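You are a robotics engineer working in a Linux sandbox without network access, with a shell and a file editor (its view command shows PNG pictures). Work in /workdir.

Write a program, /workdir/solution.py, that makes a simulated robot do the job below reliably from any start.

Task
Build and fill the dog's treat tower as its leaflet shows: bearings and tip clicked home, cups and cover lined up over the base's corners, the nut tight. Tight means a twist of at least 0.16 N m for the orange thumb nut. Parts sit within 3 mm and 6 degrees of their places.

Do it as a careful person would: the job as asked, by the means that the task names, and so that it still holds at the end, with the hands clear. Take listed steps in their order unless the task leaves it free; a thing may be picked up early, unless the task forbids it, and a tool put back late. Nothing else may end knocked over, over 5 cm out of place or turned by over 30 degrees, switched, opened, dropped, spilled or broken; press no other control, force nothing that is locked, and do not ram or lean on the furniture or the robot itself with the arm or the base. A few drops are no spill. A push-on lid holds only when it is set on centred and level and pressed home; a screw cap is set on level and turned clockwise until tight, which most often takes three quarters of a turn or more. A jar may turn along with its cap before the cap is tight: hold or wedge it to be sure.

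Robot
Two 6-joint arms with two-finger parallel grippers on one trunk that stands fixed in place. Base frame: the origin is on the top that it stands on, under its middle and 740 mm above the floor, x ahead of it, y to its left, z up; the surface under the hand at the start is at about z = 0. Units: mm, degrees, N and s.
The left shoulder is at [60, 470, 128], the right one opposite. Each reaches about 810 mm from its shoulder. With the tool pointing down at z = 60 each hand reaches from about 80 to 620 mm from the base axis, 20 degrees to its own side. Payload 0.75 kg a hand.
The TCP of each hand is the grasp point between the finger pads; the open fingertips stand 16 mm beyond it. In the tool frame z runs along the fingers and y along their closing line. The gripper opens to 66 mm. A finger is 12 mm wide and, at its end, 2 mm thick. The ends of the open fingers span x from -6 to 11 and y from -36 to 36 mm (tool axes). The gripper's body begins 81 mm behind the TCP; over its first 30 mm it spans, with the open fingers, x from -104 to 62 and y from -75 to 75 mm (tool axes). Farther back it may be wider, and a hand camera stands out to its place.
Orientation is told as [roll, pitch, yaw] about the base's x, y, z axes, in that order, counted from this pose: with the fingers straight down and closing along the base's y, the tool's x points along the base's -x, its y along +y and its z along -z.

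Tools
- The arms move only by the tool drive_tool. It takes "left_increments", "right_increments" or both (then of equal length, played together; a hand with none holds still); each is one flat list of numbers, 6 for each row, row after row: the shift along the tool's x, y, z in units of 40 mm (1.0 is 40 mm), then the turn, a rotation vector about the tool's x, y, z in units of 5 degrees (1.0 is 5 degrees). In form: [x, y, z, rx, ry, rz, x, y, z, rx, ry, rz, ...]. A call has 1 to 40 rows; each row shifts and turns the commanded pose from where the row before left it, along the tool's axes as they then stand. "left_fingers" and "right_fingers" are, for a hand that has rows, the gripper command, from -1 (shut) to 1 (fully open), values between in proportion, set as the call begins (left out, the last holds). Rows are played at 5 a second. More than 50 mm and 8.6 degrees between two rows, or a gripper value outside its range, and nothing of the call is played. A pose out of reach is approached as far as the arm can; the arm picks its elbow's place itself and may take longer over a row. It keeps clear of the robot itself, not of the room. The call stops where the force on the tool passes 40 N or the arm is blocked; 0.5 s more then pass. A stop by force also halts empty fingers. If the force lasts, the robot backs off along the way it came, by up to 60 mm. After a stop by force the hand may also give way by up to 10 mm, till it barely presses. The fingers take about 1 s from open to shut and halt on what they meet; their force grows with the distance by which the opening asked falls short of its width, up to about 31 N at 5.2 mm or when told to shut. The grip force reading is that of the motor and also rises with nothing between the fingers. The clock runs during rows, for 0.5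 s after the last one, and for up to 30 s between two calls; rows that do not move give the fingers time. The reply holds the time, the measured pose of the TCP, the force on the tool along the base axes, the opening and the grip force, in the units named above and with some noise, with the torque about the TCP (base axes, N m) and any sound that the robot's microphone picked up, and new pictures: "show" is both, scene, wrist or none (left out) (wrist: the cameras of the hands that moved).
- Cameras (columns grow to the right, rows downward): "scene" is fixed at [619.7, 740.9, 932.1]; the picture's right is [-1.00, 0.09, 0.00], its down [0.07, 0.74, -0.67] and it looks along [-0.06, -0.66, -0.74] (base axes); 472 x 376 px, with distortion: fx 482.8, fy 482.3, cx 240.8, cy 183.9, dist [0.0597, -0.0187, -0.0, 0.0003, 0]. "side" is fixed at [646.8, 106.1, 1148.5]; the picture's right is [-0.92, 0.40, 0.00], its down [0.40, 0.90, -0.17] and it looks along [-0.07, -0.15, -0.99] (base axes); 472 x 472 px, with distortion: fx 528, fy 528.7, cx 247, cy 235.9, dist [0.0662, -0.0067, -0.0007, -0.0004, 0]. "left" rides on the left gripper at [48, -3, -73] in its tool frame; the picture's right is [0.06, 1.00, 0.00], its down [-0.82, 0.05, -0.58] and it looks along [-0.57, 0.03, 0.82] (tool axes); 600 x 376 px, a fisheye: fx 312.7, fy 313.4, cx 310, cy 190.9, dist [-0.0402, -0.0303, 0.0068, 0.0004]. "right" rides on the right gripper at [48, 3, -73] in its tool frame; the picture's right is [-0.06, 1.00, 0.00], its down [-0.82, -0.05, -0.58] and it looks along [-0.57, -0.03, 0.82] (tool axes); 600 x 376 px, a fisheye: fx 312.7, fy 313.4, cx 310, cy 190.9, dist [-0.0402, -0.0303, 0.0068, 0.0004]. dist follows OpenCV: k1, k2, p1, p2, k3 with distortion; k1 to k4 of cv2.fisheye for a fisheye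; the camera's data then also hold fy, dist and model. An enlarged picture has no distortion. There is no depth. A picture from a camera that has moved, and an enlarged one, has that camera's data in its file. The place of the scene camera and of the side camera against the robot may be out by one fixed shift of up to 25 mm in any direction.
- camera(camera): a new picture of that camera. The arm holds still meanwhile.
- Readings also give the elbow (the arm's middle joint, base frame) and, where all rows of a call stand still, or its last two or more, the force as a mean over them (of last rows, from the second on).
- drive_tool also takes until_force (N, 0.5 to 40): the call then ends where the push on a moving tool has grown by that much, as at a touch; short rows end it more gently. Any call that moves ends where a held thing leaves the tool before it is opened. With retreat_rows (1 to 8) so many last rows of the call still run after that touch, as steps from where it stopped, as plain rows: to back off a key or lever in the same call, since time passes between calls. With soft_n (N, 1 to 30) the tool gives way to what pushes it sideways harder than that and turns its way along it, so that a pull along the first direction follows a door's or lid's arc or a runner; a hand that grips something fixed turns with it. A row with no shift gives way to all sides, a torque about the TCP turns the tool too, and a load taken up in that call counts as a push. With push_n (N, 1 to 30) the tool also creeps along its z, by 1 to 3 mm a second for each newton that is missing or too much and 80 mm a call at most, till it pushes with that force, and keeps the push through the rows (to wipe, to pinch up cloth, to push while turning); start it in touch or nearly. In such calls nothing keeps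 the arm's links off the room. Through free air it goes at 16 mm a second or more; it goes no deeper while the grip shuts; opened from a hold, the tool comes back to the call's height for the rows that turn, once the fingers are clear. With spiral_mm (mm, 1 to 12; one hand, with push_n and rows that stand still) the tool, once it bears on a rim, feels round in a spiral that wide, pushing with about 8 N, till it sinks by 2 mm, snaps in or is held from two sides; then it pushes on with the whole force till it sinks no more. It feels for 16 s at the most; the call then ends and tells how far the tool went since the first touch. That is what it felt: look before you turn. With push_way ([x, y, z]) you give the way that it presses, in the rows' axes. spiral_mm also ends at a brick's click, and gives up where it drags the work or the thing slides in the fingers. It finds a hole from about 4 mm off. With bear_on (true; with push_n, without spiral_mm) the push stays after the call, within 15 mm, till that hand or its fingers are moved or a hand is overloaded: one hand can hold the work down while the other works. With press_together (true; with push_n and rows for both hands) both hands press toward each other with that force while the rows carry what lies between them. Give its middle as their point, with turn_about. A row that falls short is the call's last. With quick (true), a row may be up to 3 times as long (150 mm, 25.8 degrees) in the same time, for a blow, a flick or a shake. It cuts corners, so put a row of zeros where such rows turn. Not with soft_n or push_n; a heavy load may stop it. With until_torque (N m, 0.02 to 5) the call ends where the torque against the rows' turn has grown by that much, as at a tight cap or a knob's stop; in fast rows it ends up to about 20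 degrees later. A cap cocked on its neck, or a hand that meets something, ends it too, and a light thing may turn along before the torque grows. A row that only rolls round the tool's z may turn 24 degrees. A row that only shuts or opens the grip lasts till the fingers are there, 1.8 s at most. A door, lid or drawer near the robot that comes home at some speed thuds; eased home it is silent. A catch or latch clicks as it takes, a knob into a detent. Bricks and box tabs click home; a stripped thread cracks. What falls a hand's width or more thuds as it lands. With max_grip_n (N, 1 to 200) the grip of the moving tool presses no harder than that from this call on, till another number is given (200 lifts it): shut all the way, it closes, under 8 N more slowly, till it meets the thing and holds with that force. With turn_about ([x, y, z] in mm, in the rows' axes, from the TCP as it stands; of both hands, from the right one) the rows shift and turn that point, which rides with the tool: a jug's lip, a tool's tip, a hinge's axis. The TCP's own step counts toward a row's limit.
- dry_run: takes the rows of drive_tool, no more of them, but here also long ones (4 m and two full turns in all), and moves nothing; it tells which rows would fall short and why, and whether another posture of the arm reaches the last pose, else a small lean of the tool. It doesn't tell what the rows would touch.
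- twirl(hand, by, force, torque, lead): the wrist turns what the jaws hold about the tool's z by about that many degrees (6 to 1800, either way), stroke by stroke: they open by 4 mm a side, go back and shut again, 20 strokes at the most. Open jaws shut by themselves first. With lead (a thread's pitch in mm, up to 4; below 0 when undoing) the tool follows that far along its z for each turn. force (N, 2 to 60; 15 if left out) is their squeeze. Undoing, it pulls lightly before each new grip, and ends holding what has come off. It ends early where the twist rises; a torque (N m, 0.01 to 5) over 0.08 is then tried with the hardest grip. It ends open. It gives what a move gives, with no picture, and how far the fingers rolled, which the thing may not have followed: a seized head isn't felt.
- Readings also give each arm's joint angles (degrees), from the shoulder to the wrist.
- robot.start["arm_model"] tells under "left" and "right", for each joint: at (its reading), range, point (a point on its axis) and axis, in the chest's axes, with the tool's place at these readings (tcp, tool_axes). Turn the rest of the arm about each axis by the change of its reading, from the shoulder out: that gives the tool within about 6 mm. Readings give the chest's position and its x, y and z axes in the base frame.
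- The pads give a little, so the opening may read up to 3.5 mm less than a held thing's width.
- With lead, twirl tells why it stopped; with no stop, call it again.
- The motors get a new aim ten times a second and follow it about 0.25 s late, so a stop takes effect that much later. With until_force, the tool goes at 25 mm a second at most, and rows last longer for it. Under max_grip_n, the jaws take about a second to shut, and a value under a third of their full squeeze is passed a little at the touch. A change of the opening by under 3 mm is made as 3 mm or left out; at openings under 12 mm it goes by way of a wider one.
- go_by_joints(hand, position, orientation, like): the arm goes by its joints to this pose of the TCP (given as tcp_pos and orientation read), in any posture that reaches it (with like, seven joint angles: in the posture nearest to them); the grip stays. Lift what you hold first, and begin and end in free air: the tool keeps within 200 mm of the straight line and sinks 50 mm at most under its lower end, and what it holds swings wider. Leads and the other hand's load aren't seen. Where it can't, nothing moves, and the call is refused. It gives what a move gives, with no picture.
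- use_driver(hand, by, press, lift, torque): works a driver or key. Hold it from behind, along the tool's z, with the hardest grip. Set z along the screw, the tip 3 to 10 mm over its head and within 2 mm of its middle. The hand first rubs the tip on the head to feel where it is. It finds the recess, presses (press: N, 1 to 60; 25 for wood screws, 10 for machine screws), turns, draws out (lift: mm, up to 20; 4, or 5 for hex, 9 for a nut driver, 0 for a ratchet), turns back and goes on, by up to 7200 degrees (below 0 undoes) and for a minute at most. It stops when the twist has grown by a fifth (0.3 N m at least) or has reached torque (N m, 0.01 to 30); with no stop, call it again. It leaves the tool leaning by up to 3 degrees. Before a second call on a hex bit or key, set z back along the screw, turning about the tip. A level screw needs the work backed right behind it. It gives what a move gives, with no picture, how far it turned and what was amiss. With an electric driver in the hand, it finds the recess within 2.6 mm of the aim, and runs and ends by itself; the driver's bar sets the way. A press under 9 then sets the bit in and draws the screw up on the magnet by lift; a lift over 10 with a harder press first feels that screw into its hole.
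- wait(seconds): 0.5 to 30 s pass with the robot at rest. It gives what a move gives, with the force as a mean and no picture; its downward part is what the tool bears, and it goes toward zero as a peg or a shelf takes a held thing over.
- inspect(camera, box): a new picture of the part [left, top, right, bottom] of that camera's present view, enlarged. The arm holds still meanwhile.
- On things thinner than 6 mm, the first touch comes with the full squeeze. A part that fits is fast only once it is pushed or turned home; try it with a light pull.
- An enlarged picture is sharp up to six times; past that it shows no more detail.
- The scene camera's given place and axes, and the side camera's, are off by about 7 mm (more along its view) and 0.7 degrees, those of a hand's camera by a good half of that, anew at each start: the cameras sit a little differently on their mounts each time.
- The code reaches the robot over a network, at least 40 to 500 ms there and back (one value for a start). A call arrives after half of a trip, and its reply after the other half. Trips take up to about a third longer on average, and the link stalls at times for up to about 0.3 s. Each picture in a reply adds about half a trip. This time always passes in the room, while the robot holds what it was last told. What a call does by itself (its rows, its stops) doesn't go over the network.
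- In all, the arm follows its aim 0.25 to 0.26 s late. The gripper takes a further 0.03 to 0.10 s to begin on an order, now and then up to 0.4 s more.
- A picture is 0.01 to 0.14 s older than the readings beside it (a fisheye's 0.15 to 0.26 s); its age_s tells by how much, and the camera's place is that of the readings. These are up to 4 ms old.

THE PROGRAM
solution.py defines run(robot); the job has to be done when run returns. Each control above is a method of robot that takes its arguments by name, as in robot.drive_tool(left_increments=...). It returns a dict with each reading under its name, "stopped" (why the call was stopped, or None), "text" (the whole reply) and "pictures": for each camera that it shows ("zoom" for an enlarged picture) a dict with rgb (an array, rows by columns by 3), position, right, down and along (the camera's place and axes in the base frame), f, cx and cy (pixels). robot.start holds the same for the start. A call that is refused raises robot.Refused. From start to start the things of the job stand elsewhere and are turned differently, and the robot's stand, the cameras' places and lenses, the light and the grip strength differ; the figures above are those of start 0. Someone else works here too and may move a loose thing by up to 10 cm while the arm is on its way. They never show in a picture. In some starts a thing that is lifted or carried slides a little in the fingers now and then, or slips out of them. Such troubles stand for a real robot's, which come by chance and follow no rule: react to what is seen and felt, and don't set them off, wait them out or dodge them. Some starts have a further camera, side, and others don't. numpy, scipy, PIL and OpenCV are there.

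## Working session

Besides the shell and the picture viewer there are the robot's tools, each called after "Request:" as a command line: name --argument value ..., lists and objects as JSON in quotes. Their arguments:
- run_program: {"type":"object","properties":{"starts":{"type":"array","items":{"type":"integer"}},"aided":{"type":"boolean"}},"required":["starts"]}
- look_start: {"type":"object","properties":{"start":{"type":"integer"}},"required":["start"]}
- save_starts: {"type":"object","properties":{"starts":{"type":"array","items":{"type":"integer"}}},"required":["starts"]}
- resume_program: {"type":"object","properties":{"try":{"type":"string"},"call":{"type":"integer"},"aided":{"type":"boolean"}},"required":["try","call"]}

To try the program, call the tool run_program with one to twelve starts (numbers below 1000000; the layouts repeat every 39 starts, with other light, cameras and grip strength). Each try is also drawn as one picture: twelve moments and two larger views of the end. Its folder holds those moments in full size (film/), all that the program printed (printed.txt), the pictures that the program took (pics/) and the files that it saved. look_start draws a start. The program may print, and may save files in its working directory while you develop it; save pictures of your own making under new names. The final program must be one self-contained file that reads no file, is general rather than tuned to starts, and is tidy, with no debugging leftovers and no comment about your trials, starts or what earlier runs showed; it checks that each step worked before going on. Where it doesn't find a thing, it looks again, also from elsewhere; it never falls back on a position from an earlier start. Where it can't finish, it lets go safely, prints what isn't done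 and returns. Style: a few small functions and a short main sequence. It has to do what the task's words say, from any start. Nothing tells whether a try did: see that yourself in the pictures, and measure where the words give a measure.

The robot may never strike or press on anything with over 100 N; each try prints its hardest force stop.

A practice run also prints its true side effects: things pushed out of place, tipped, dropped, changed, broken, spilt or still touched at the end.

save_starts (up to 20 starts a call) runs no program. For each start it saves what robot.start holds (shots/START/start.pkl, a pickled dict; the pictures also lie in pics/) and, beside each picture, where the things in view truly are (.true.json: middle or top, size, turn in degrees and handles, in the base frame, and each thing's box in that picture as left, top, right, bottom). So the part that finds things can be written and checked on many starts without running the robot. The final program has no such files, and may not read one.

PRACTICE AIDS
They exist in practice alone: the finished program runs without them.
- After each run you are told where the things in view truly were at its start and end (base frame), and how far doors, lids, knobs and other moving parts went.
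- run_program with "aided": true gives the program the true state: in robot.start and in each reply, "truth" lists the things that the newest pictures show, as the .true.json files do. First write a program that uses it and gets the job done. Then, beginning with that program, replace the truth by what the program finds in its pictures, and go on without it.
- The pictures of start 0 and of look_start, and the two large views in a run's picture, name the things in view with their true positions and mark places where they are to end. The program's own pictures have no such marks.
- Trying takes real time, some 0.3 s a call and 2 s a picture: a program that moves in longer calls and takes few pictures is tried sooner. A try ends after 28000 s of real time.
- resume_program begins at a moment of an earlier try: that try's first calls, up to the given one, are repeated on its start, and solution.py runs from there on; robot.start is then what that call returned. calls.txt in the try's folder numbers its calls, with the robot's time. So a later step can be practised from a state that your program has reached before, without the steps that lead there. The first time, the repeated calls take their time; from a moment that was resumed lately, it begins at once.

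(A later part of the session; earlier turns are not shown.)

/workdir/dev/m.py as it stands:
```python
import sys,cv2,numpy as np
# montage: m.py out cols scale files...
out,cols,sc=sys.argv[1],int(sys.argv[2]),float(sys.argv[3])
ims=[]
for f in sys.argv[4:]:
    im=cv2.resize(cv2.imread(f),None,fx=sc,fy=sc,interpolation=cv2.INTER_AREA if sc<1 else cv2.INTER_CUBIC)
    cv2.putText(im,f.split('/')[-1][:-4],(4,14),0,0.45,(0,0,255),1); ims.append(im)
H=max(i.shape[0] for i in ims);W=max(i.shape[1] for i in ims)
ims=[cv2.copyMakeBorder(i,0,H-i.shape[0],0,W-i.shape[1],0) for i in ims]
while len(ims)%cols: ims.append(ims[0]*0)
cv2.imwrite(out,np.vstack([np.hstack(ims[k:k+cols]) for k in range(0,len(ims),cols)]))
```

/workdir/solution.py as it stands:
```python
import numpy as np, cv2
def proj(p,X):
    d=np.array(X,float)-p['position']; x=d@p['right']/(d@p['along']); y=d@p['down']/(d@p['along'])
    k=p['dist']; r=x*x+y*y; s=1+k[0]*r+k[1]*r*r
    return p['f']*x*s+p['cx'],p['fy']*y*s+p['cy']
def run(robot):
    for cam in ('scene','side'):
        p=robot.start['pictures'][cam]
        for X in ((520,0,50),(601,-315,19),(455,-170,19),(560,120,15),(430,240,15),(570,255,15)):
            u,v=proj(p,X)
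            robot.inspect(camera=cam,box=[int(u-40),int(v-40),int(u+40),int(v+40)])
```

View /tmp/a.png

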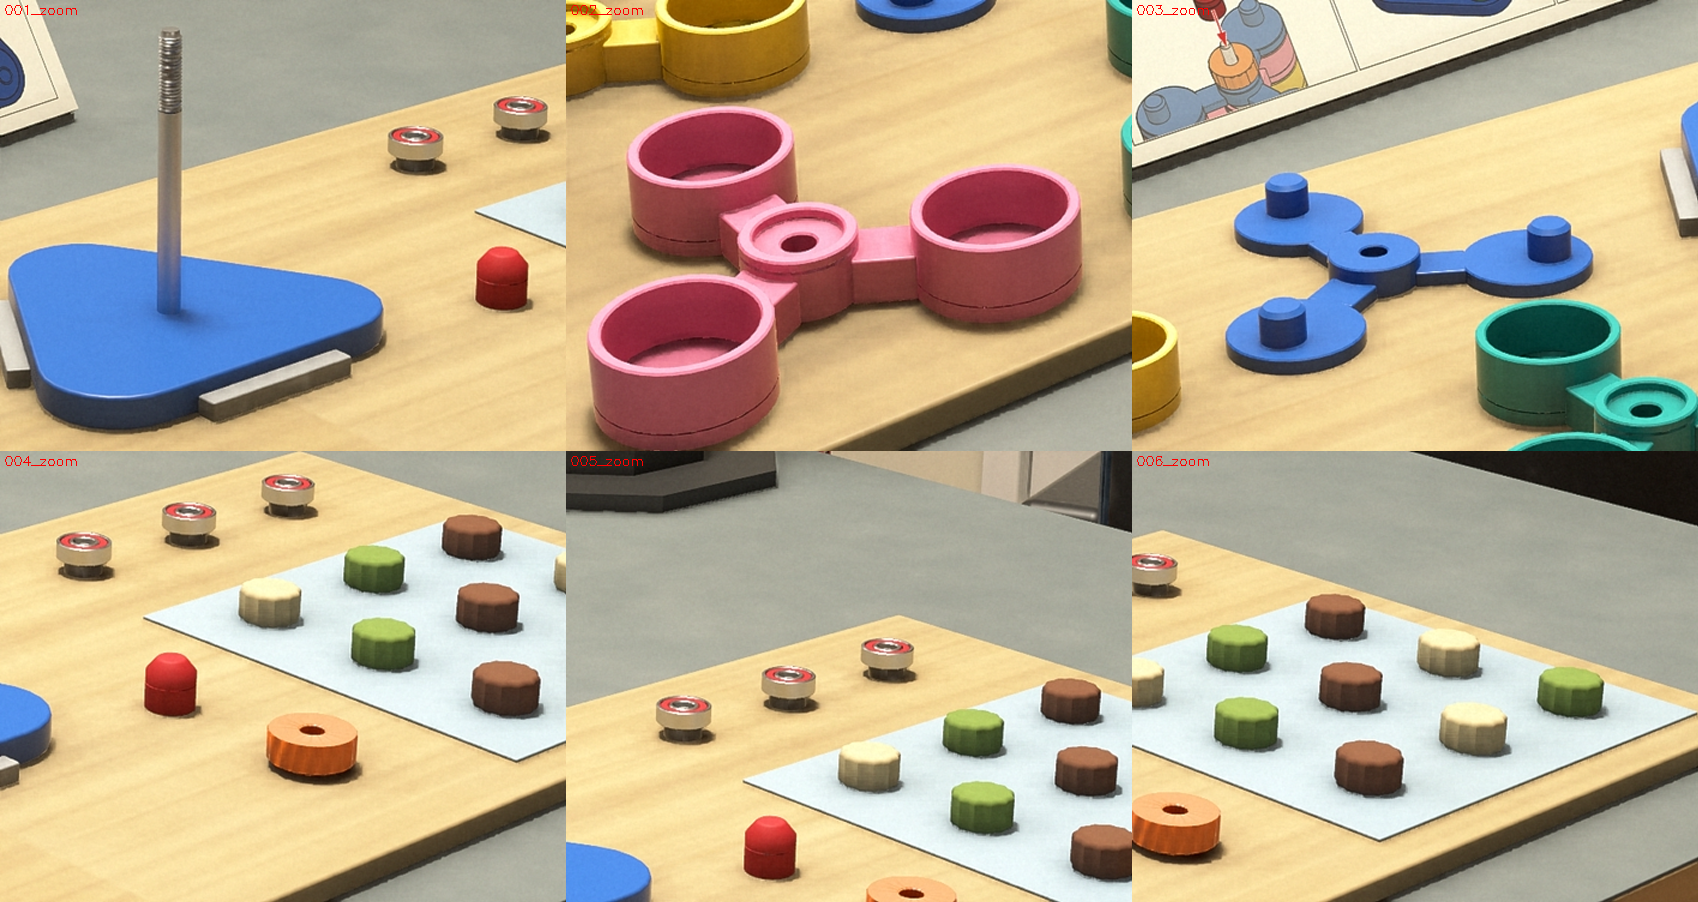

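```bash
cd /workdir; cat > dev/cam.py <<'E'
import json,cv2,numpy as np
from scipy.spatial.transform import Rotation as Rot
def load(png):
    p=json.load(open(png[:-4]+'.json'))
    p={k:(np.array(v,float) if isinstance(v,list) else v) for k,v in p.items()}
    p['rgb']=cv2.imread(png)[...,::-1].copy(); return p
class Cam:
    def __init__(s,p):
        s.p=p; s.t=np.array(p['position'],float); R=np.array([p['right'],p['down'],p['along']],float).T
        u,_,v=np.linalg.svd(R); s.R=u@v
        s.f=np.array([p['f'],p.get('fy',p['f'])]); s.c=np.array([p['cx'],p['cy']]); s.model=p.get('model'); s.k=p.get('dist'); s.rgb=p.get('rgb')
    def moved(s,d):
        import copy; c=copy.copy(s); c.t=s.t+d[:3]; c.R=Rot.from_rotvec(d[3:]).as_matrix()@s.R; return c
    def proj(s,X):
        d=(np.asarray(X,float)-s.t)@s.R
        if s.model=='fisheye':
            r=np.hypot(d[...,0],d[...,1]); th=np.arctan2(r,d[...,2]); t2=th*th; k=s.k
            return d[...,:2]*(th*(1+t2*(k[0]+t2*(k[1]+t2*(k[2]+t2*k[3]))))/np.maximum(r,1e-9))[...,None]*s.f+s.c
        x=d[...,:2]/d[...,2:]
        if s.model=='radial':
            k=s.k; r=(x*x).sum(-1); a,b=x[...,0],x[...,1]; m=1+r*(k[0]+r*(k[1]+r*k[4]))
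            x=np.stack([a*m+2*k[2]*a*b+k[3]*(r+2*a*a),b*m+k[2]*(r+2*b*b)+2*k[3]*a*b],-1)
        return x*s.f+s.c
    def ray(s,uv):
        x=(np.asarray(uv,float)-s.c)/s.f
        if s.model=='fisheye':
            rd=np.hypot(x[...,0],x[...,1]); th=rd.copy(); k=s.k
            for _ in range(12):
                t2=th*th; th=rd/(1+t2*(k[0]+t2*(k[1]+t2*(k[2]+t2*k[3]))))
            d=np.concatenate([x*(np.sin(th)/np.maximum(rd,1e-9))[...,None],np.cos(th)[...,None]],-1)
        else:
            if s.model=='radial':
                y=x.copy()
                for _ in range(8):
                    r=(y*y).sum(-1,keepdims=True); y=x/(1+r*(s.k[0]+r*s.k[1]))
                x=y
            d=np.concatenate([x,np.ones_like(x[...,:1])],-1)
        return d@s.R.T
    def hit(s,uv,z):
        d=s.ray(uv); return s.t+d*((z-s.t[2])/d[...,2])[...,None]
    def ortho(s,z,x0,x1,y0,y1,res):
        xs=np.arange(x0,x1,res); ys=np.arange(y0,y1,res)
        G=np.stack([*np.meshgrid(xs,ys,indexing='ij'),np.full((len(xs),len(ys)),z)],-1)
        uv=s.proj(G).astype(np.float32); return cv2.remap(s.rgb,uv[...,0],uv[...,1],cv2.INTER_CUBIC)
E
cat > /tmp/t.py <<'E'
import sys; sys.path.insert(0,'dev')
from cam import *
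from scipy.optimize import least_squares
# start4 side zooms (6: base,7: tiers,8: treats), coordinates from montage b (offset 0,472,944)
c6,c7,c8=[Cam(load(f'runs/003_start4/pics/00{i}_zoom.png')) for i in (6,7,8)]
obs=[(c8,(1104,218),(515,195,24)),(c8,(1197,199),(515,255,24)),(c8,(1290,177),(515,315,24)),(c8,(1127,302),(570,195,24)),(c8,(1221,282),(570,255,24)),(c8,(1315,260),(570,315,24)),
(c8,(1151,387),(625,195,24)),(c8,(1246,367),(625,255,24)),(c8,(1340,345),(625,315,24)),(c8,(1047,96),(430,180,22)),(c8,(1139,76),(430,240,22)),(c8,(1231,57),(430,300,22)),
(c7,(594,146),(455,-315,28)),(c7,(631,351),(601,-315,28)),(c7,(841,304),(601,-170,28)),(c7,(800,104),(455,-170,20))]
off={c6:0,c7:472,c8:944}
f=lambda d:np.concatenate([c.moved(d).proj(X)-(np.array(u)-(off[c],0)) for c,u,X in obs]+[d[:3]/7,d[3:]/0.012])
r=least_squares(f,np.zeros(6)); print(r.x,np.round(r.fun,1))
d=r.x
for n,c,u,z in (('rodfoot',c6,(161,203),21),('rodtop',c6,(163,143),125),('tip',c6,(391,237),20),('nut',c6,(422,352),21),('cup',c7,(580-472,80),29),('cup',c7,(539-472,191),29),('cup',c7,(660-472,166),29),('knob',c7,(784-472,29),25),('knob',c7,(740-472,155),25),('knob',c7,(875-472,125),25)):
    print(n,c.moved(d).hit(u,z))
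E
python3 /tmp/t.py
```

```text
[-2.79239686e+01  7.37033431e+00  1.08101020e+01 -1.60695189e-02
 -2.14920281e-02 -1.55120511e-02] [-0.3  2.4  0.3 -1.1  0.6 -1.5  1.   2.4  1.4 -0.4  1.5 -1.2  1.8  2.9
  1.9 -0.3  2.8 -1.4 -3.6  4.1 -3.3  2.2 -3.2 -0.7 -1.2  0.8  2.3 -1.7
 -0.  -5.1 -2.5 -2.6 -4.   1.1  1.5 -1.3 -1.8 -1.3]
rodfoot [499.54920057  -7.81079423  21.        ]
rodtop [498.12886642  -6.08485814 125.        ]
tip [546.63001113 106.14129444  20.        ]
nut [610.70450592 105.73484327  21.        ]
cup [ 405.79421579 -314.36549675   29.        ]
cup [ 477.33137853 -357.0428212    29.        ]
cup [ 480.05385966 -271.90144971   29.        ]
knob [ 402.4221294  -167.59137838   25.        ]
knob [ 484.61238608 -216.7536744    25.        ]
knob [ 486.20875486 -120.4526349    25.        ]
```

```bash
cd /workdir; sed -i 's/(455,-315,28)/(467,-315,28)/; s/(601,-315,28)/(613,-315,28)/; s/(601,-170,28)/(613,-170,28)/; s/(455,-170,20)/(467,-170,20)/' /tmp/t.py; python3 /tmp/t.py
```

```text
[-1.16361496e+01 -3.29368451e+00  5.76093592e+00 -2.52051562e-03
 -1.25500490e-02  1.79818552e-03] [ 0.2 -0.1  0.8 -1.6  1.   0.1  0.1 -0.1  0.6 -1.   0.6  0.3 -0.6  0.4
 -0.3 -0.8  0.6  0.1 -1.1  1.2 -0.7  1.3 -0.8  0.6 -0.1  0.1 -0.5 -0.8
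 -0.4 -0.5  0.5  0.8 -1.7 -0.5  0.8 -0.2 -1.   0.1]
rodfoot [505.25294138  -9.07436376  21.        ]
rodtop [504.78532586  -8.77194554 125.        ]
tip [550.01910635 105.72700384  20.        ]
nut [614.17699119 106.32333239  21.        ]
cup [ 418.20542205 -316.16642613   29.        ]
cup [ 490.49833986 -357.09727709   29.        ]
cup [ 491.41420261 -272.596428     29.        ]
knob [ 411.54830722 -170.24248009   25.        ]
knob [ 494.75861292 -217.66654151   25.        ]
knob [ 494.32035475 -121.77437402   25.        ]
```

```bash
cd /workdir; cat >> /tmp/t.py <<'E'
c4,c5=[Cam(load(f'runs/003_start4/pics/00{i}_zoom.png')) for i in (4,5)]
print('leaflet foot',c4.moved(d).hit((140.6,410.5),0),c5.moved(d).hit((445.5,298),0))
def tri(L):
    A=np.zeros((3,3));b=np.zeros(3)
    for f,u in L:
        c=Cam(load(f)); r=c.ray(u); r/=np.linalg.norm(r); M=np.eye(3)-np.outer(r,r); A+=M; b+=M@c.t
    return np.linalg.solve(A,b)
print(tri([('shots/5/pics/000_scene.png',(199,80)),('shots/5/pics/000_side.png',(182,69)),('shots/7/pics/000_side.png',(247,61))]))
print(tri([('shots/1/pics/000_side.png',(416,57)),('shots/0/pics/000_side.png',(387,23)),('shots/0/pics/000_scene.png',(376,47))]))
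E
python3 /tmp/t.py | tail -3
cat > dev/mot.py <<'E'
import numpy as np, cv2
from scipy.spatial.transform import Rotation as Rot
R0=np.diag([-1.,1,-1])
def tool_R(az,lean): return Rot.from_euler('ZY',[az,-lean],degrees=True).as_matrix()@R0
def read(r,h): return Rot.from_euler('xyz',r[h+'_orientation'],degrees=True).as_matrix()@R0, np.array(r[h+'_tcp_pos'],float)
def rows(Ra,pa,Rb,pb,mm=30,deg=6):
    w=Rot.from_matrix(Ra.T@Rb).as_rotvec()
    n=max(1,int(np.ceil(max(np.linalg.norm(pb-pa)/mm,np.degrees(np.linalg.norm(w))/deg))))
    out=[]
    for i in range(n):
        R=Ra@Rot.from_rotvec(w*i/n).as_matrix()
        out+=list(R.T@(pb-pa)/n/40)+list(np.degrees(w)/n/5)
    return [float(x) for x in out]
class Arm:
    def __init__(s,robot,h): s.robot=robot; s.h=h; s.r=robot.start; s.R,s.p=read(s.r,h)
    def go(s,R,p,mm=30,deg=6,fingers=None,still=0,tag='',**k):
        p=np.array(p,float)
        k[s.h+'_increments']=rows(s.R,s.p,R,p,mm,deg)+[0.]*6*still
        if fingers is not None: k[s.h+'_fingers']=fingers
        s.r=r=s.robot.drive_tool(**k); s.R,s.p=R,p
        Rm,pm=read(r,s.h)
        print(tag,s.h,'t',r['time_s'],'cmd',np.round(p,1),'err',np.round(pm-p,1),'rot',np.round(Rot.from_matrix(Rm@R.T).as_rotvec(degrees=True),1),'F',r[s.h+'_force'],'w',r[s.h+'_width'],'q',r[s.h+'_joint angles'],r['stopped'] or '')
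        return r
E
cat dev/mot.py > solution.py; cat >> solution.py <<'E'
def run(robot):
    L=Arm(robot,'left'); Rr=Arm(robot,'right')
    r=L.go(tool_R(-30,25),(430,240,200),tag='a'); print(r['text'])
    L.go(L.R,(430,240,70),show='wrist')
    for k in range(2): L.go(L.R,L.p,tag='hold')
    for ax in range(3):
        for s in [1]*6+[-1]*12+[1]*6:
            L.go(L.R,L.p+np.eye(3)[ax]*s*1.0,tag=f'ax{ax}')
    for f in (0,-0.3,-1): L.go(L.R,L.p,fingers=f,still=3,show='wrist')
    r=robot.inspect(camera='left',box=[210,60,410,260]); print(r['text'])
    r=robot.inspect(camera='left',box=[260,100,360,200]); print(r['text'])
    Rr.go(tool_R(20,25),(565,-170,200),tag='b')
    r=Rr.go(Rr.R,(565,-170,80),show='both')
    print(r['truth'][:2])
E
```

```text
leaflet foot [ 354.43586515 -246.75701507    0.        ] [356.13605181 175.49238926   0.        ]
[124.08668445 135.60684436 243.05330707]
[ 176.18596806 -266.94121572  256.49806855]
```

Request:
run_program --starts '[4]' --aided true

```text
start 4: the program ran to its end; ended at 79 s after 83 calls; force stops 0; side effects: none; picture: runs/005_start4/film.png
truly, at the start (base frame, mm): cup tier middle [601.0, -170.0, 19.0], turned 90.0 degrees; liver treat middle [625.0, 195.0, 17.0], turned 90.0 degrees; liver treat middle [570.0, 255.0, 17.0], turned 140.0 degrees; liver treat middle [515.0, 315.0, 17.0], turned -170.0 degrees; cup tier middle [455.0, -315.0, 19.0], turned 90.0 degrees; spinach treat middle [570.0, 195.0, 17.0], turned 115.0 degrees; spinach treat middle [515.0, 255.0, 17.0], turned 165.0 degrees; spinach treat middle [625.0, 315.0, 17.0], turned -145.0 degrees; cup tier middle [601.0, -315.0, 19.0], turned 90.0 degrees; oat treat middle [515.0, 195.0, 17.0], turned 140.0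 degrees; oat treat middle [625.0, 255.0, 17.0], turned -170.0 degrees; oat treat middle [570.0, 315.0, 17.0], turned -120.0 degrees; treat tower cover middle [455.0, -170.0, 17.0], turned 90.0 degrees; skate bearing middle [430.0, 180.0, 19.0], turned 90.0 degrees; skate bearing middle [430.0, 240.0, 19.0], turned 90.0 degrees; skate bearing middle [430.0, 300.0, 19.0], turned 90.0 degrees
truly, at the end (base frame, mm): cup tier middle [601.0, -170.0, 19.0], turned 90.0 degrees; liver treat middle [625.0, 195.0, 17.0], turned 90.0 degrees; liver treat middle [570.0, 255.0, 17.0], turned 140.0 degrees; liver treat middle [515.0, 315.0, 17.0], turned -170.0 degrees; cup tier middle [455.0, -315.0, 19.0], turned 90.0 degrees; spinach treat middle [570.0, 195.0, 17.0], turned 115.0 degrees; spinach treat middle [515.0, 255.0, 17.0], turned 165.0 degrees; spinach treat middle [625.0, 315.0, 17.0], turned -145.0 degrees; cup tier middle [601.0, -315.0, 19.0], turned 90.0 degrees; oat treat middle [515.0, 195.0, 17.0], turned 140.0 degrees; oat treat middle [625.0, 255.0, 17.0], turned -170.0 degrees; oat treat middle [570.0, 315.0, 17.0], turned -120.0 degrees; treat tower cover middle [455.0, -170.0, 17.0], turned 90.0 degrees; skate bearing middle [430.0, 180.0, 19.0], turned 90.0 degrees; skate bearing middle [430.0, 240.0, 19.0], turned 90.0 degrees; skate bearing middle [430.0, 300.0, 19.0], turned 90.0 degrees
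 ] F [0.6, -0.7, 1.7] w 66.0 q [32.5, 8.5, 0.0, 115.6, -3.6, 31.2, 4.9] 
ax2 left t 61.4 cmd [430. 240.  66.] err [0.9 1.8 0.2] rot [ 0.8 -0.4  0. ] F [0.8, 0.0, 1.3] w 66.0 q [32.5, 8.5, 0.0, 115.7, -3.6, 31.0, 4.9] 
ax2 left t 62.2 cmd [430. 240.  65.] err [0.9 1.6 0.5] rot [ 0.8 -0.5  0. ] F [-0.6, -1.2, 2.7] w 66.0 q [32.5, 8.6, 0.0, 115.7, -3.6, 30.8, 4.9] 
ax2 left t 63.0 cmd [430. 240.  64.] err [1.  1.5 0.8] rot [ 0.8 -0.5  0. ] F [-0.3, 0.2, 1.9] w 66.0 q [32.5, 8.7, 0.0, 115.8, -3.6, 30.7, 4.9] 
ax2 left t 63.9 cmd [430. 240.  65.] err [ 0.9  1.6 -0.4] rot [ 0.8 -0.4  0. ] F [-0.3, -0.4, 1.5] w 66.0 q [32.5, 8.7, 0.0, 115.8, -3.6, 30.7, 4.9] 
ax2 left t 64.7 cmd [430. 240.  66.] err [ 0.8  1.6 -1.6] rot [ 0.8 -0.4  0. ] F [0.5, -0.2, 1.2] w 66.0 q [32.5, 8.7, 0.0, 115.8, -3.6, 30.7, 4.9] 
ax2 left t 65.6 cmd [430. 240.  67.] err [ 0.3  2.1 -2.9] rot [ 0.9 -0.2  0. ] F [0.9, -0.5, -0.2] w 66.0 q [32.5, 8.7, 0.0, 115.8, -3.6, 30.9, 4.9] 
ax2 left t 66.4 cmd [430. 240.  68.] err [ 0.   2.4 -4.1] rot [ 1.  -0.1  0. ] F [-0.8, -0.2, -0.4] w 66.0 q [32.5, 8.7, 0.0, 115.8, -3.6, 31.0, 4.9] 
ax2 left t 67.3 cmd [430. 240.  69.] err [-0.4  2.6 -5.1] rot [ 1. -0.  0.] F [-0.3, -0.6, -0.6] w 66.0 q [32.5, 8.7, 0.0, 115.8, -3.6, 31.1, 4.9] 
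ax2 left t 68.2 cmd [430. 240.  70.] err [-0.7  2.8 -6.2] rot [1.1 0.1 0. ] F [0.6, 0.4, -0.3] w 66.0 q [32.5, 8.7, 0.0, 115.8, -3.6, 31.3, 4.9] 
 left t 70.0 cmd [430. 240.  70.] err [-1.7  3.7 -6.6] rot [1.4 0.4 0.1] F [-1.1, -0.2, 0.1] w 33.0 q [32.5, 8.7, 0.0, 115.8, -3.6, 31.8, 4.9] 
 left t 71.7 cmd [430. 240.  70.] err [-1.5  3.6 -6.4] rot [1.4 0.4 0.1] F [-0.4, 0.0, -0.8] w 23.0 q [32.5, 8.7, 0.0, 115.7, -3.6, 31.8, 4.9] 
 left t 73.8 cmd [430. 240.  70.] err [-1.3  3.5 -6.1] rot [1.4 0.4 0.1] F [-0.6, 0.5, -0.3] w 0.0 q [32.5, 8.7, 0.0, 115.7, -3.6, 31.8, 4.9] 
2.67 times; it has an f, cx and cy of its own
5.76 times; it has an f, cx and cy of its own
b right t 77.0 cmd [ 565. -170.  200.] err [-1.9 -1.2 -0.1] rot [-0.1  0.9 -0.1] F [-4.3, -3.8, -2.7] w 66.0 q [32.4, 31.2, 0.0, 53.3, -5.2, 71.9, 13.1] 
 right t 78.5 cmd [ 565. -170.   80.] err [0.2 0.9 4.9] rot [0.5 0.3 0.2] F [0.7, 0.4, 1.9] w 66.0 q [32.4, 33.7, 0.0, 71.5, -6.0, 50.5, 15.1] 
[{'name': 'cup tier', 'centre': [601.0, -170.0, 19.0], 'size': [125.0, 114.0, 20.0], 'yaw': 90.0, 'tilt': 0, 'foot_top_z': [9.0, 29.0]}, {'name': 'liver treat', 'centre': [625.0, 195.0, 17.0], 'size': [23.0, 23.0, 13.0], 'yaw': 90.0, 'tilt': 0, 'foot_top_z': [11.0, 24.0]}]
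```

```bash
cd /workdir; head -28 runs/005_start4/printed.txt | cut -c1-200; grep '^ax' runs/005_start4/printed.txt | sed 's/ left t [0-9.]*//; s/w 66.0//' | cut -c1-170 | head -66; ls runs/005_start4/pics/*.png; python3 dev/m.py /tmp/a.png 3 1 runs/005_start4/pics/*[1-9]*_{left,zoom,right}.png
```

```text
a left t 3.4 cmd [430. 240. 200.] err [-3.3  2.8 -3.6] rot [ 1.1  0.3 -0. ] F [-3.0, 1.9, -0.8] w 66.0 q [32.6, -1.0, 0.0, 100.7, -2.2, 56.2, 3.3] 
time_s: 3.4
left_tcp_pos: [426.7, 242.8, 196.4]
left_orientation: [0.9, -24.2, -30.4]
left_force: [-3.0, 1.9, -0.8]
left_torque: [0.02, 0.07, 0.05]
left_width: 66.0
left_grip_force: 0.1
left_joint angles: [32.6, -1.0, 0.0, 100.7, -2.2, 56.2, 3.3]
left_elbow: [106.0, 441.1, 429.0]
right_tcp_pos: [284.0, -210.5, 311.3]
right_orientation: [-0.6, 0.5, 0.2]
right_force: [-0.2, 0.9, 1.0]
right_torque: [-0.05, 0.01, 0.0]
right_width: 66.0
right_grip_force: 0.1
right_joint angles: [49.2, -0.4, 0.0, 74.4, 0.0, 106.9, 48.9]
right_elbow: [98.0, -427.0, 428.0]
left joints allow a turn about the tool's z of: [170.0, -170.0]
chest position: [0.1, -0.1, 128.1]
chest axes: [[1.0, 0.0, 0.0], [0.0, 1.0, 0.0], [0.0, 0.0, 1.0]]
 left t 5.1 cmd [430. 240.  70.] err [-0.4  1.8  0.3] rot [ 0.8 -0.5 -0.1] F [0.4, 0.6, 1.4] w 66.0 q [32.6, 7.8, 0.0, 115.7, -3.6, 31.7, 4.9] 
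hold left t 6.0 cmd [430. 240.  70.] err [-0.4  2.  -0.6] rot [ 0.8 -0.5 -0.1] F [0.1, 0.2, 1.3] w 66.0 q [32.6, 7.9, 0.0, 115.7, -3.6, 31.4, 4.9] 
hold left t 6.9 cmd [430. 240.  70.] err [-0.5  2.  -0.8] rot [ 0.8 -0.5 -0.1] F [-0.6, 0.3, 2.6] w 66.0 q [32.6, 8.0, 0.0, 115.8, -3.6, 31.4, 4.9] 
ax0 left t 7.7 cmd [431. 240.  70.] err [-1.7  2.  -1.8] rot [ 0.8 -0.4 -0.1] F [-1.9, 1.2, 0.9] w 66.0 q [32.6, 8.1, 0.0, 115.8, -3.6, 31.4, 4.9] 
ax0 left t 8.6 cmd [432. 240.  70.] err [-2.3  2.8 -2.6] rot [ 0.9 -0.2  0. ] F [-2.6, 1.8, 0.8] w 66.0 q [32.4, 8.3, 0.0, 115.7, -3.6, 31.5, 4.9] 
ax0 left t 9.4 cmd [433. 240.  70.] err [-1.6  3.2 -3.1] rot [ 1.  -0.2  0.1] F [-2.8, 0.6, 0.0] w 66.0 q [32.3, 8.5, 0.0, 115.5, -3.5, 31.5, 4.6] 
ax0 left t 10.3 cmd [434. 240.  70.] err [-1.8  2.5 -3.3] rot [ 1.  -0.2  0.1] F [-3.2, 1.4, 0.1] w 66.0 q [32.3, 8.7, 0.0, 115.2, -3.5, 31.6, 4.6] 
ax0 cmd [431. 240.  70.] err [-1.7  2.  -1.8] rot [ 0.8 -0.4 -0.1] F [-1.9, 1.2, 0.9]  q [32.6, 8.1, 0.0, 115.8, -3.6, 31.4, 4.9] 
ax0 cmd [432. 240.  70.] err [-2.3  2.8 -2.6] rot [ 0.9 -0.2  0. ] F [-2.6, 1.8, 0.8]  q [32.4, 8.3, 0.0, 115.7, -3.6, 31.5, 4.9] 
ax0 cmd [433. 240.  70.] err [-1.6  3.2 -3.1] rot [ 1.  -0.2  0.1] F [-2.8, 0.6, 0.0]  q [32.3, 8.5, 0.0, 115.5, -3.5, 31.5, 4.6] 
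ax0 cmd [434. 240.  70.] err [-1.8  2.5 -3.3] rot [ 1.  -0.2  0.1] F [-3.2, 1.4, 0.1]  q [32.3, 8.7, 0.0, 115.2, -3.5, 31.6, 4.6] 
ax0 cmd [435. 240.  70.] err [-2.1  3.4 -3.4] rot [ 1.1 -0.2  0.1] F [-3.2, 1.8, -0.6]  q [32.1, 8.7, 0.0, 115.2, -3.4, 31.6, 4.4] 
ax0 cmd [436. 240.  70.] err [-2.1  2.9 -3.9] rot [ 1.1 -0.2  0.1] F [-3.8, 1.4, -0.6]  q [32.1, 8.9, 0.0, 115.0, -3.3, 31.6, 4.3] 
ax0 cmd [435. 240.  70.] err [-1.1  2.9 -3.8] rot [ 1.1 -0.2  0.1] F [-1.6, 0.9, -0.1]  q [32.1, 8.9, 0.0, 115.0, -3.3, 31.6, 4.3] 
ax0 cmd [434. 240.  70.] err [-0.1  2.9 -3.8] rot [ 1.1 -0.2  0.1] F [-0.2, -0.1, 1.0]  q [32.1, 8.9, 0.0, 115.0, -3.3, 31.6, 4.3] 
ax0 cmd [433. 240.  70.] err [ 0.9  2.9 -3.9] rot [ 1.  -0.1  0.2] F [0.9, -1.0, -0.1]  q [32.1, 8.9, 0.0, 115.0, -3.4, 31.6, 4.5] 
ax0 cmd [432. 240.  70.] err [ 1.8  3.  -3.9] rot [ 1.  -0.1  0.2] F [1.0, -1.0, 1.2]  q [32.1, 8.9, 0.0, 115.0, -3.4, 31.6, 4.5] 
ax0 cmd [431. 240.  70.] err [ 1.2  2.9 -5. ] rot [1.1 0.1 0.2] F [2.1, -1.1, -0.5]  q [32.2, 8.9, 0.0, 115.2, -3.5, 31.6, 4.7] 
ax0 cmd [430. 240.  70.] err [ 0.6  3.  -6.5] rot [1.2 0.3 0.2] F [2.2, -0.5, -0.3]  q [32.3, 8.9, 0.0, 115.5, -3.6, 31.6, 5.0] 
ax0 cmd [429. 240.  70.] err [ 0.8  3.5 -7.1] rot [1.3 0.4 0.2] F [3.1, -2.8, -0.2]  q [32.4, 8.9, 0.0, 115.6, -3.6, 31.6, 5.0] 
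ax0 cmd [428. 240.  70.] err [ 0.8  4.1 -8.2] rot [1.3 0.5 0.2] F [3.4, -1.8, -1.3]  q [32.4, 8.9, 0.0, 115.8, -3.6, 31.5, 5.0] 
ax0 cmd [427. 240.  70.] err [ 0.9  3.6 -8.7] rot [1.3 0.5 0.2] F [4.3, -1.3, -1.2]  q [32.5, 8.8, 0.0, 116.0, -3.7, 31.5, 5.2] 
ax0 cmd [426. 240.  70.] err [ 0.8  4.2 -9.3] rot [1.4 0.7 0.2] F [4.5, -2.7, -0.9]  q [32.5, 8.8, 0.0, 116.2, -3.7, 31.5, 5.2] 
ax0 cmd [425. 240.  70.] err [ 1.1  3.6 -9.3] rot [1.4 0.6 0.2] F [4.5, -2.1, -2.2]  q [32.7, 8.7, 0.0, 116.2, -3.9, 31.4, 5.5] 
ax0 cmd [424. 240.  70.] err [ 1.5  3.7 -8.4] rot [1.3 0.5 0.2] F [4.2, -1.7, -0.7]  q [32.7, 8.5, 0.0, 116.4, -3.9, 31.4, 5.5] 
ax0 cmd [425. 240.  70.] err [ 0.4  3.8 -8.3] rot [1.3 0.5 0.2] F [3.6, -1.7, -0.8]  q [32.7, 8.5, 0.0, 116.4, -3.9, 31.4, 5.5] 
ax0 cmd [426. 240.  70.] err [-0.7  3.8 -8.2] rot [1.3 0.5 0.2] F [2.5, -0.2, -1.8]  q [32.7, 8.5, 0.0, 116.4, -3.9, 31.4, 5.5] 
ax0 cmd [427. 240.  70.] err [-1.6  3.7 -8.1] rot [1.3 0.5 0.2] F [0.6, -0.6, -1.1]  q [32.7, 8.4, 0.0, 116.4, -3.9, 31.4, 5.5] 
ax0 cmd [428. 240.  70.] err [-2.5  3.7 -7.9] rot [1.3 0.5 0.2] F [-1.0, 0.3, -1.4]  q [32.7, 8.4, 0.0, 116.4, -3.9, 31.4, 5.5] 
ax0 cmd [429. 240.  70.] err [-2.6  3.3 -6.6] rot [ 1.3  0.3 -0. ] F [-1.1, 0.5, -0.9]  q [32.7, 8.4, 0.0, 116.2, -3.8, 31.4, 5.2] 
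ax0 cmd [430. 240.  70.] err [-2.8  3.7 -6.4] rot [ 1.3  0.2 -0. ] F [-2.3, 0.9, -1.0]  q [32.5, 8.4, 0.0, 116.1, -3.7, 31.4, 5.0] 
ax1 cmd [430. 241.  70.] err [-1.6  3.2 -6. ] rot [ 1.2  0.1 -0. ] F [-0.8, 0.3, -0.9]  q [32.4, 8.4, 0.0, 116.1, -3.6, 31.4, 4.8] 
ax1 cmd [430. 242.  70.] err [-1.4  2.3 -5.9] rot [1.2 0.1 0.1] F [-0.6, 0.7, -0.3]  q [32.3, 8.4, 0.0, 116.0, -3.6, 31.4, 4.8] 
ax1 cmd [430. 243.  70.] err [-0.8  2.2 -5.6] rot [1.2 0.1 0.1] F [0.6, 0.2, -0.7]  q [32.2, 8.4, 0.0, 116.0, -3.4, 31.4, 4.5] 
ax1 cmd [430. 244.  70.] err [-0.3  2.3 -5.8] rot [1.2 0.1 0.1] F [1.8, 0.2, 0.4]  q [32.0, 8.4, 0.0, 116.0, -3.3, 31.4, 4.2] 
ax1 cmd [430. 245.  70.] err [-0.3  1.4 -5.8] rot [1.2 0.1 0.1] F [1.2, -1.7, -0.2]  q [31.9, 8.4, 0.0, 116.0, -3.3, 31.4, 4.2] 
ax1 cmd [430. 246.  70.] err [-0.2  1.9 -6. ] rot [1.3 0.2 0.1] F [3.4, -2.2, -0.4]  q [31.7, 8.4, 0.0, 116.1, -3.1, 31.4, 3.9] 
ax1 cmd [430. 245.  70.] err [-0.3  3.  -6. ] rot [1.3 0.2 0.1] F [2.0, -1.4, 0.2]  q [31.7, 8.4, 0.0, 116.1, -3.1, 31.4, 3.9] 
ax1 cmd [430. 244.  70.] err [-0.3  4.  -6.1] rot [1.2 0.2 0.1] F [0.9, -0.1, 0.5]  q [31.7, 8.4, 0.0, 116.2, -3.1, 31.4, 4.0] 
ax1 cmd [430. 243.  70.] err [-0.3  5.  -6. ] rot [1.2 0.2 0.1] F [1.4, 0.1, -0.4]  q [31.7, 8.4, 0.0, 116.2, -3.1, 31.4, 4.0] 
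ax1 cmd [430. 242.  70.] err [-0.6  5.4 -5.9] rot [1.2 0.2 0.2] F [-0.7, 1.0, -1.4]  q [31.9, 8.4, 0.0, 116.2, -3.2, 31.4, 4.3] 
ax1 cmd [430. 241.  70.] err [-0.6  5.7 -5.8] rot [1.2 0.2 0.2] F [0.0, 0.8, -0.6]  q [32.0, 8.4, 0.0, 116.1, -3.3, 31.4, 4.4] 
ax1 cmd [430. 240.  70.] err [-0.6  5.2 -5.1] rot [1.1 0.1 0.2] F [-1.0, 1.4, -1.3]  q [32.2, 8.4, 0.0, 116.0, -3.5, 31.4, 4.7] 
ax1 cmd [430. 239.  70.] err [-1.   5.3 -5.1] rot [1.1 0.1 0.2] F [-1.4, 1.3, -0.5]  q [32.3, 8.4, 0.0, 116.0, -3.6, 31.4, 4.9] 
ax1 cmd [430. 238.  70.] err [-1.   4.7 -4.1] rot [ 1.  -0.1  0.2] F [-2.8, 1.0, 0.3]  q [32.5, 8.4, 0.0, 115.8, -3.7, 31.4, 5.1] 
ax1 cmd [430. 237.  70.] err [-1.   4.8 -3.8] rot [ 1.  -0.1  0.2] F [-3.6, 1.6, 0.1]  q [32.6, 8.4, 0.0, 115.8, -3.8, 31.4, 5.5] 
ax1 cmd [430. 236.  70.] err [-0.5  4.2 -3. ] rot [ 0.9 -0.2  0.2] F [-3.2, 2.6, 0.3]  q [32.8, 8.4, 0.0, 115.5, -4.0, 31.5, 5.7] 
ax1 cmd [430. 235.  70.] err [-1.1  4.5 -3.2] rot [ 1.  -0.1  0.2] F [-1.8, 1.8, -0.1]  q [33.0, 8.5, 0.0, 115.5, -4.1, 31.5, 6.0] 
ax1 cmd [430. 234.  70.] err [-0.8  4.5 -2.5] rot [ 1.  -0.1  0.2] F [-2.9, 1.6, -0.1]  q [33.1, 8.6, 0.0, 115.2, -4.2, 31.8, 6.2] 
ax1 cmd [430. 235.  70.] err [-0.7  3.5 -2.5] rot [ 0.9 -0.2  0.2] F [-1.4, 0.4, -0.7]  q [33.1, 8.6, 0.0, 115.2, -4.2, 31.8, 6.2] 
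ax1 cmd [430. 236.  70.] err [-0.6  2.5 -2.5] rot [ 0.9 -0.2  0.2] F [-1.3, 1.4, 0.8]  q [33.1, 8.6, 0.0, 115.2, -4.2, 31.8, 6.2] 
ax1 cmd [430. 237.  70.] err [-0.6  1.5 -2.5] rot [ 1.1 -0.2  0.1] F [0.9, -0.4, 0.1]  q [33.1, 8.6, 0.0, 115.2, -4.2, 31.8, 6.0] 
ax1 cmd [430. 238.  70.] err [ 0.   0.9 -2.7] rot [ 1.1 -0.2  0.1] F [1.7, -0.8, 1.4]  q [32.9, 8.6, 0.0, 115.2, -4.0, 31.8, 5.7] 
ax1 cmd [430. 239.  70.] err [ 0.2  1.  -3. ] rot [ 1.1 -0.2  0.1] F [1.6, -1.1, 0.8]  q [32.8, 8.6, 0.0, 115.2, -3.9, 31.8, 5.4] 
ax1 cmd [430. 240.  70.] err [ 0.2  1.  -3.4] rot [ 1.1 -0.1  0.1] F [1.2, -1.2, 1.3]  q [32.7, 8.6, 0.0, 115.3, -3.8, 31.7, 5.2] 
ax2 cmd [430. 240.  71.] err [ 0.1  1.1 -4.6] rot [ 1.1 -0.1  0.1] F [2.6, -0.9, -1.7]  q [32.7, 8.6, 0.0, 115.3, -3.8, 31.7, 5.2] 
ax2 cmd [430. 240.  72.] err [-0.2  1.3 -5.7] rot [1.2 0.  0.1] F [1.5, -1.2, -0.1]  q [32.6, 8.6, 0.0, 115.4, -3.8, 31.7, 5.2] 
ax2 cmd [430. 240.  73.] err [-0.2  2.3 -6.9] rot [ 1.2  0.1 -0. ] F [1.7, -1.2, -1.5]  q [32.5, 8.6, 0.0, 115.4, -3.6, 31.9, 4.9] 
ax2 cmd [430. 240.  74.] err [-0.7  2.7 -8.1] rot [1.3 0.3 0.1] F [0.4, -0.9, -1.2]  q [32.5, 8.6, 0.0, 115.4, -3.6, 32.1, 4.9] 
ax2 cmd [430. 240.  75.] err [-0.9  2.7 -9.2] rot [1.4 0.4 0.1] F [1.0, 0.2, -0.9]  q [32.5, 8.6, 0.0, 115.4, -3.6, 32.3, 4.9] 
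ax2 cmd [430. 240.  76.] err [ -1.2   3.  -10.2] rot [1.5 0.5 0.1] F [0.7, -0.8, -1.6]  q [32.5, 8.6, 0.0, 115.4, -3.6, 32.4, 4.9] 
ax2 cmd [430. 240.  75.] err [-1.2  2.9 -9.1] rot [1.5 0.5 0.1] F [2.2, -1.3, -3.1]  q [32.5, 8.5, 0.0, 115.4, -3.6, 32.4, 4.9] 
ax2 cmd [430. 240.  74.] err [-1.1  2.9 -7.9] rot [1.4 0.4 0.1] F [1.3, -1.8, -1.4]  q [32.5, 8.5, 0.0, 115.4, -3.6, 32.4, 4.9] 
ax2 cmd [430. 240.  73.] err [-0.8  2.6 -6.7] rot [1.4 0.4 0.1] F [1.4, -2.0, -0.4]  q [32.5, 8.5, 0.0, 115.4, -3.6, 32.2, 4.9] 
ax2 cmd [430. 240.  72.] err [-0.5  2.6 -5.8] rot [1.3 0.3 0.1] F [0.9, 0.5, 0.0]  q [32.5, 8.5, 0.0, 115.4, -3.6, 32.1, 4.9] 
ax2 cmd [430. 240.  71.] err [-0.2  2.4 -4.7] rot [1.2 0.1 0.1] F [0.6, -0.3, 0.9]  q [32.5, 8.5, 0.0, 115.4, -3.6, 32.0, 4.9] 
ax2 cmd [430. 240.  70.] err [ 0.2  2.  -3.2] rot [ 1.1 -0.1  0.1] F [2.7, -1.6, -0.1]  q [32.5, 8.5, 0.0, 115.4, -3.6, 31.8, 4.9] 
ax2 cmd [430. 240.  69.] err [ 0.4  1.8 -2.2] rot [ 1.  -0.1  0. ] F [1.5, -0.6, 1.1]  q [32.5, 8.5, 0.0, 115.5, -3.6, 31.6, 4.9] 
ax2 cmd [430. 240.  68.] err [ 0.3  1.9 -1.7] rot [ 0.9 -0.2  0. ] F [0.5, 0.1, 1.3]  q [32.5, 8.5, 0.0, 115.6, -3.6, 31.4, 4.9] 
ax2 cmd [430. 240.  67.] err [ 0.7  1.7 -0.6] rot [ 0.9 -0.3  0. ] F [0.6, -0.7, 1.7]  q [32.5, 8.5, 0.0, 115.6, -3.6, 31.2, 4.9] 
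ax2 cmd [430. 240.  66.] err [0.9 1.8 0.2] rot [ 0.8 -0.4  0. ] F [0.8, 0.0, 1.3]  q [32.5, 8.5, 0.0, 115.7, -3.6, 31.0, 4.9] 
ax2 cmd [430. 240.  65.] err [0.9 1.6 0.5] rot [ 0.8 -0.5  0. ] F [-0.6, -1.2, 2.7]  q [32.5, 8.6, 0.0, 115.7, -3.6, 30.8, 4.9] 
ax2 cmd [430. 240.  64.] err [1.  1.5 0.8] rot [ 0.8 -0.5  0. ] F [-0.3, 0.2, 1.9]  q [32.5, 8.7, 0.0, 115.8, -3.6, 30.7, 4.9] 
runs/005_start4/pics/000_left.png
runs/005_start4/pics/000_right.png
runs/005_start4/pics/000_scene.png
runs/005_start4/pics/000_side.png
runs/005_start4/pics/002_left.png
runs/005_start4/pics/090_left.png
runs/005_start4/pics/091_left.png
runs/005_start4/pics/093_left.png
runs/005_start4/pics/094_zoom.png
runs/005_start4/pics/095_zoom.png
runs/005_start4/pics/098_right.png
runs/005_start4/pics/098_scene.png
```

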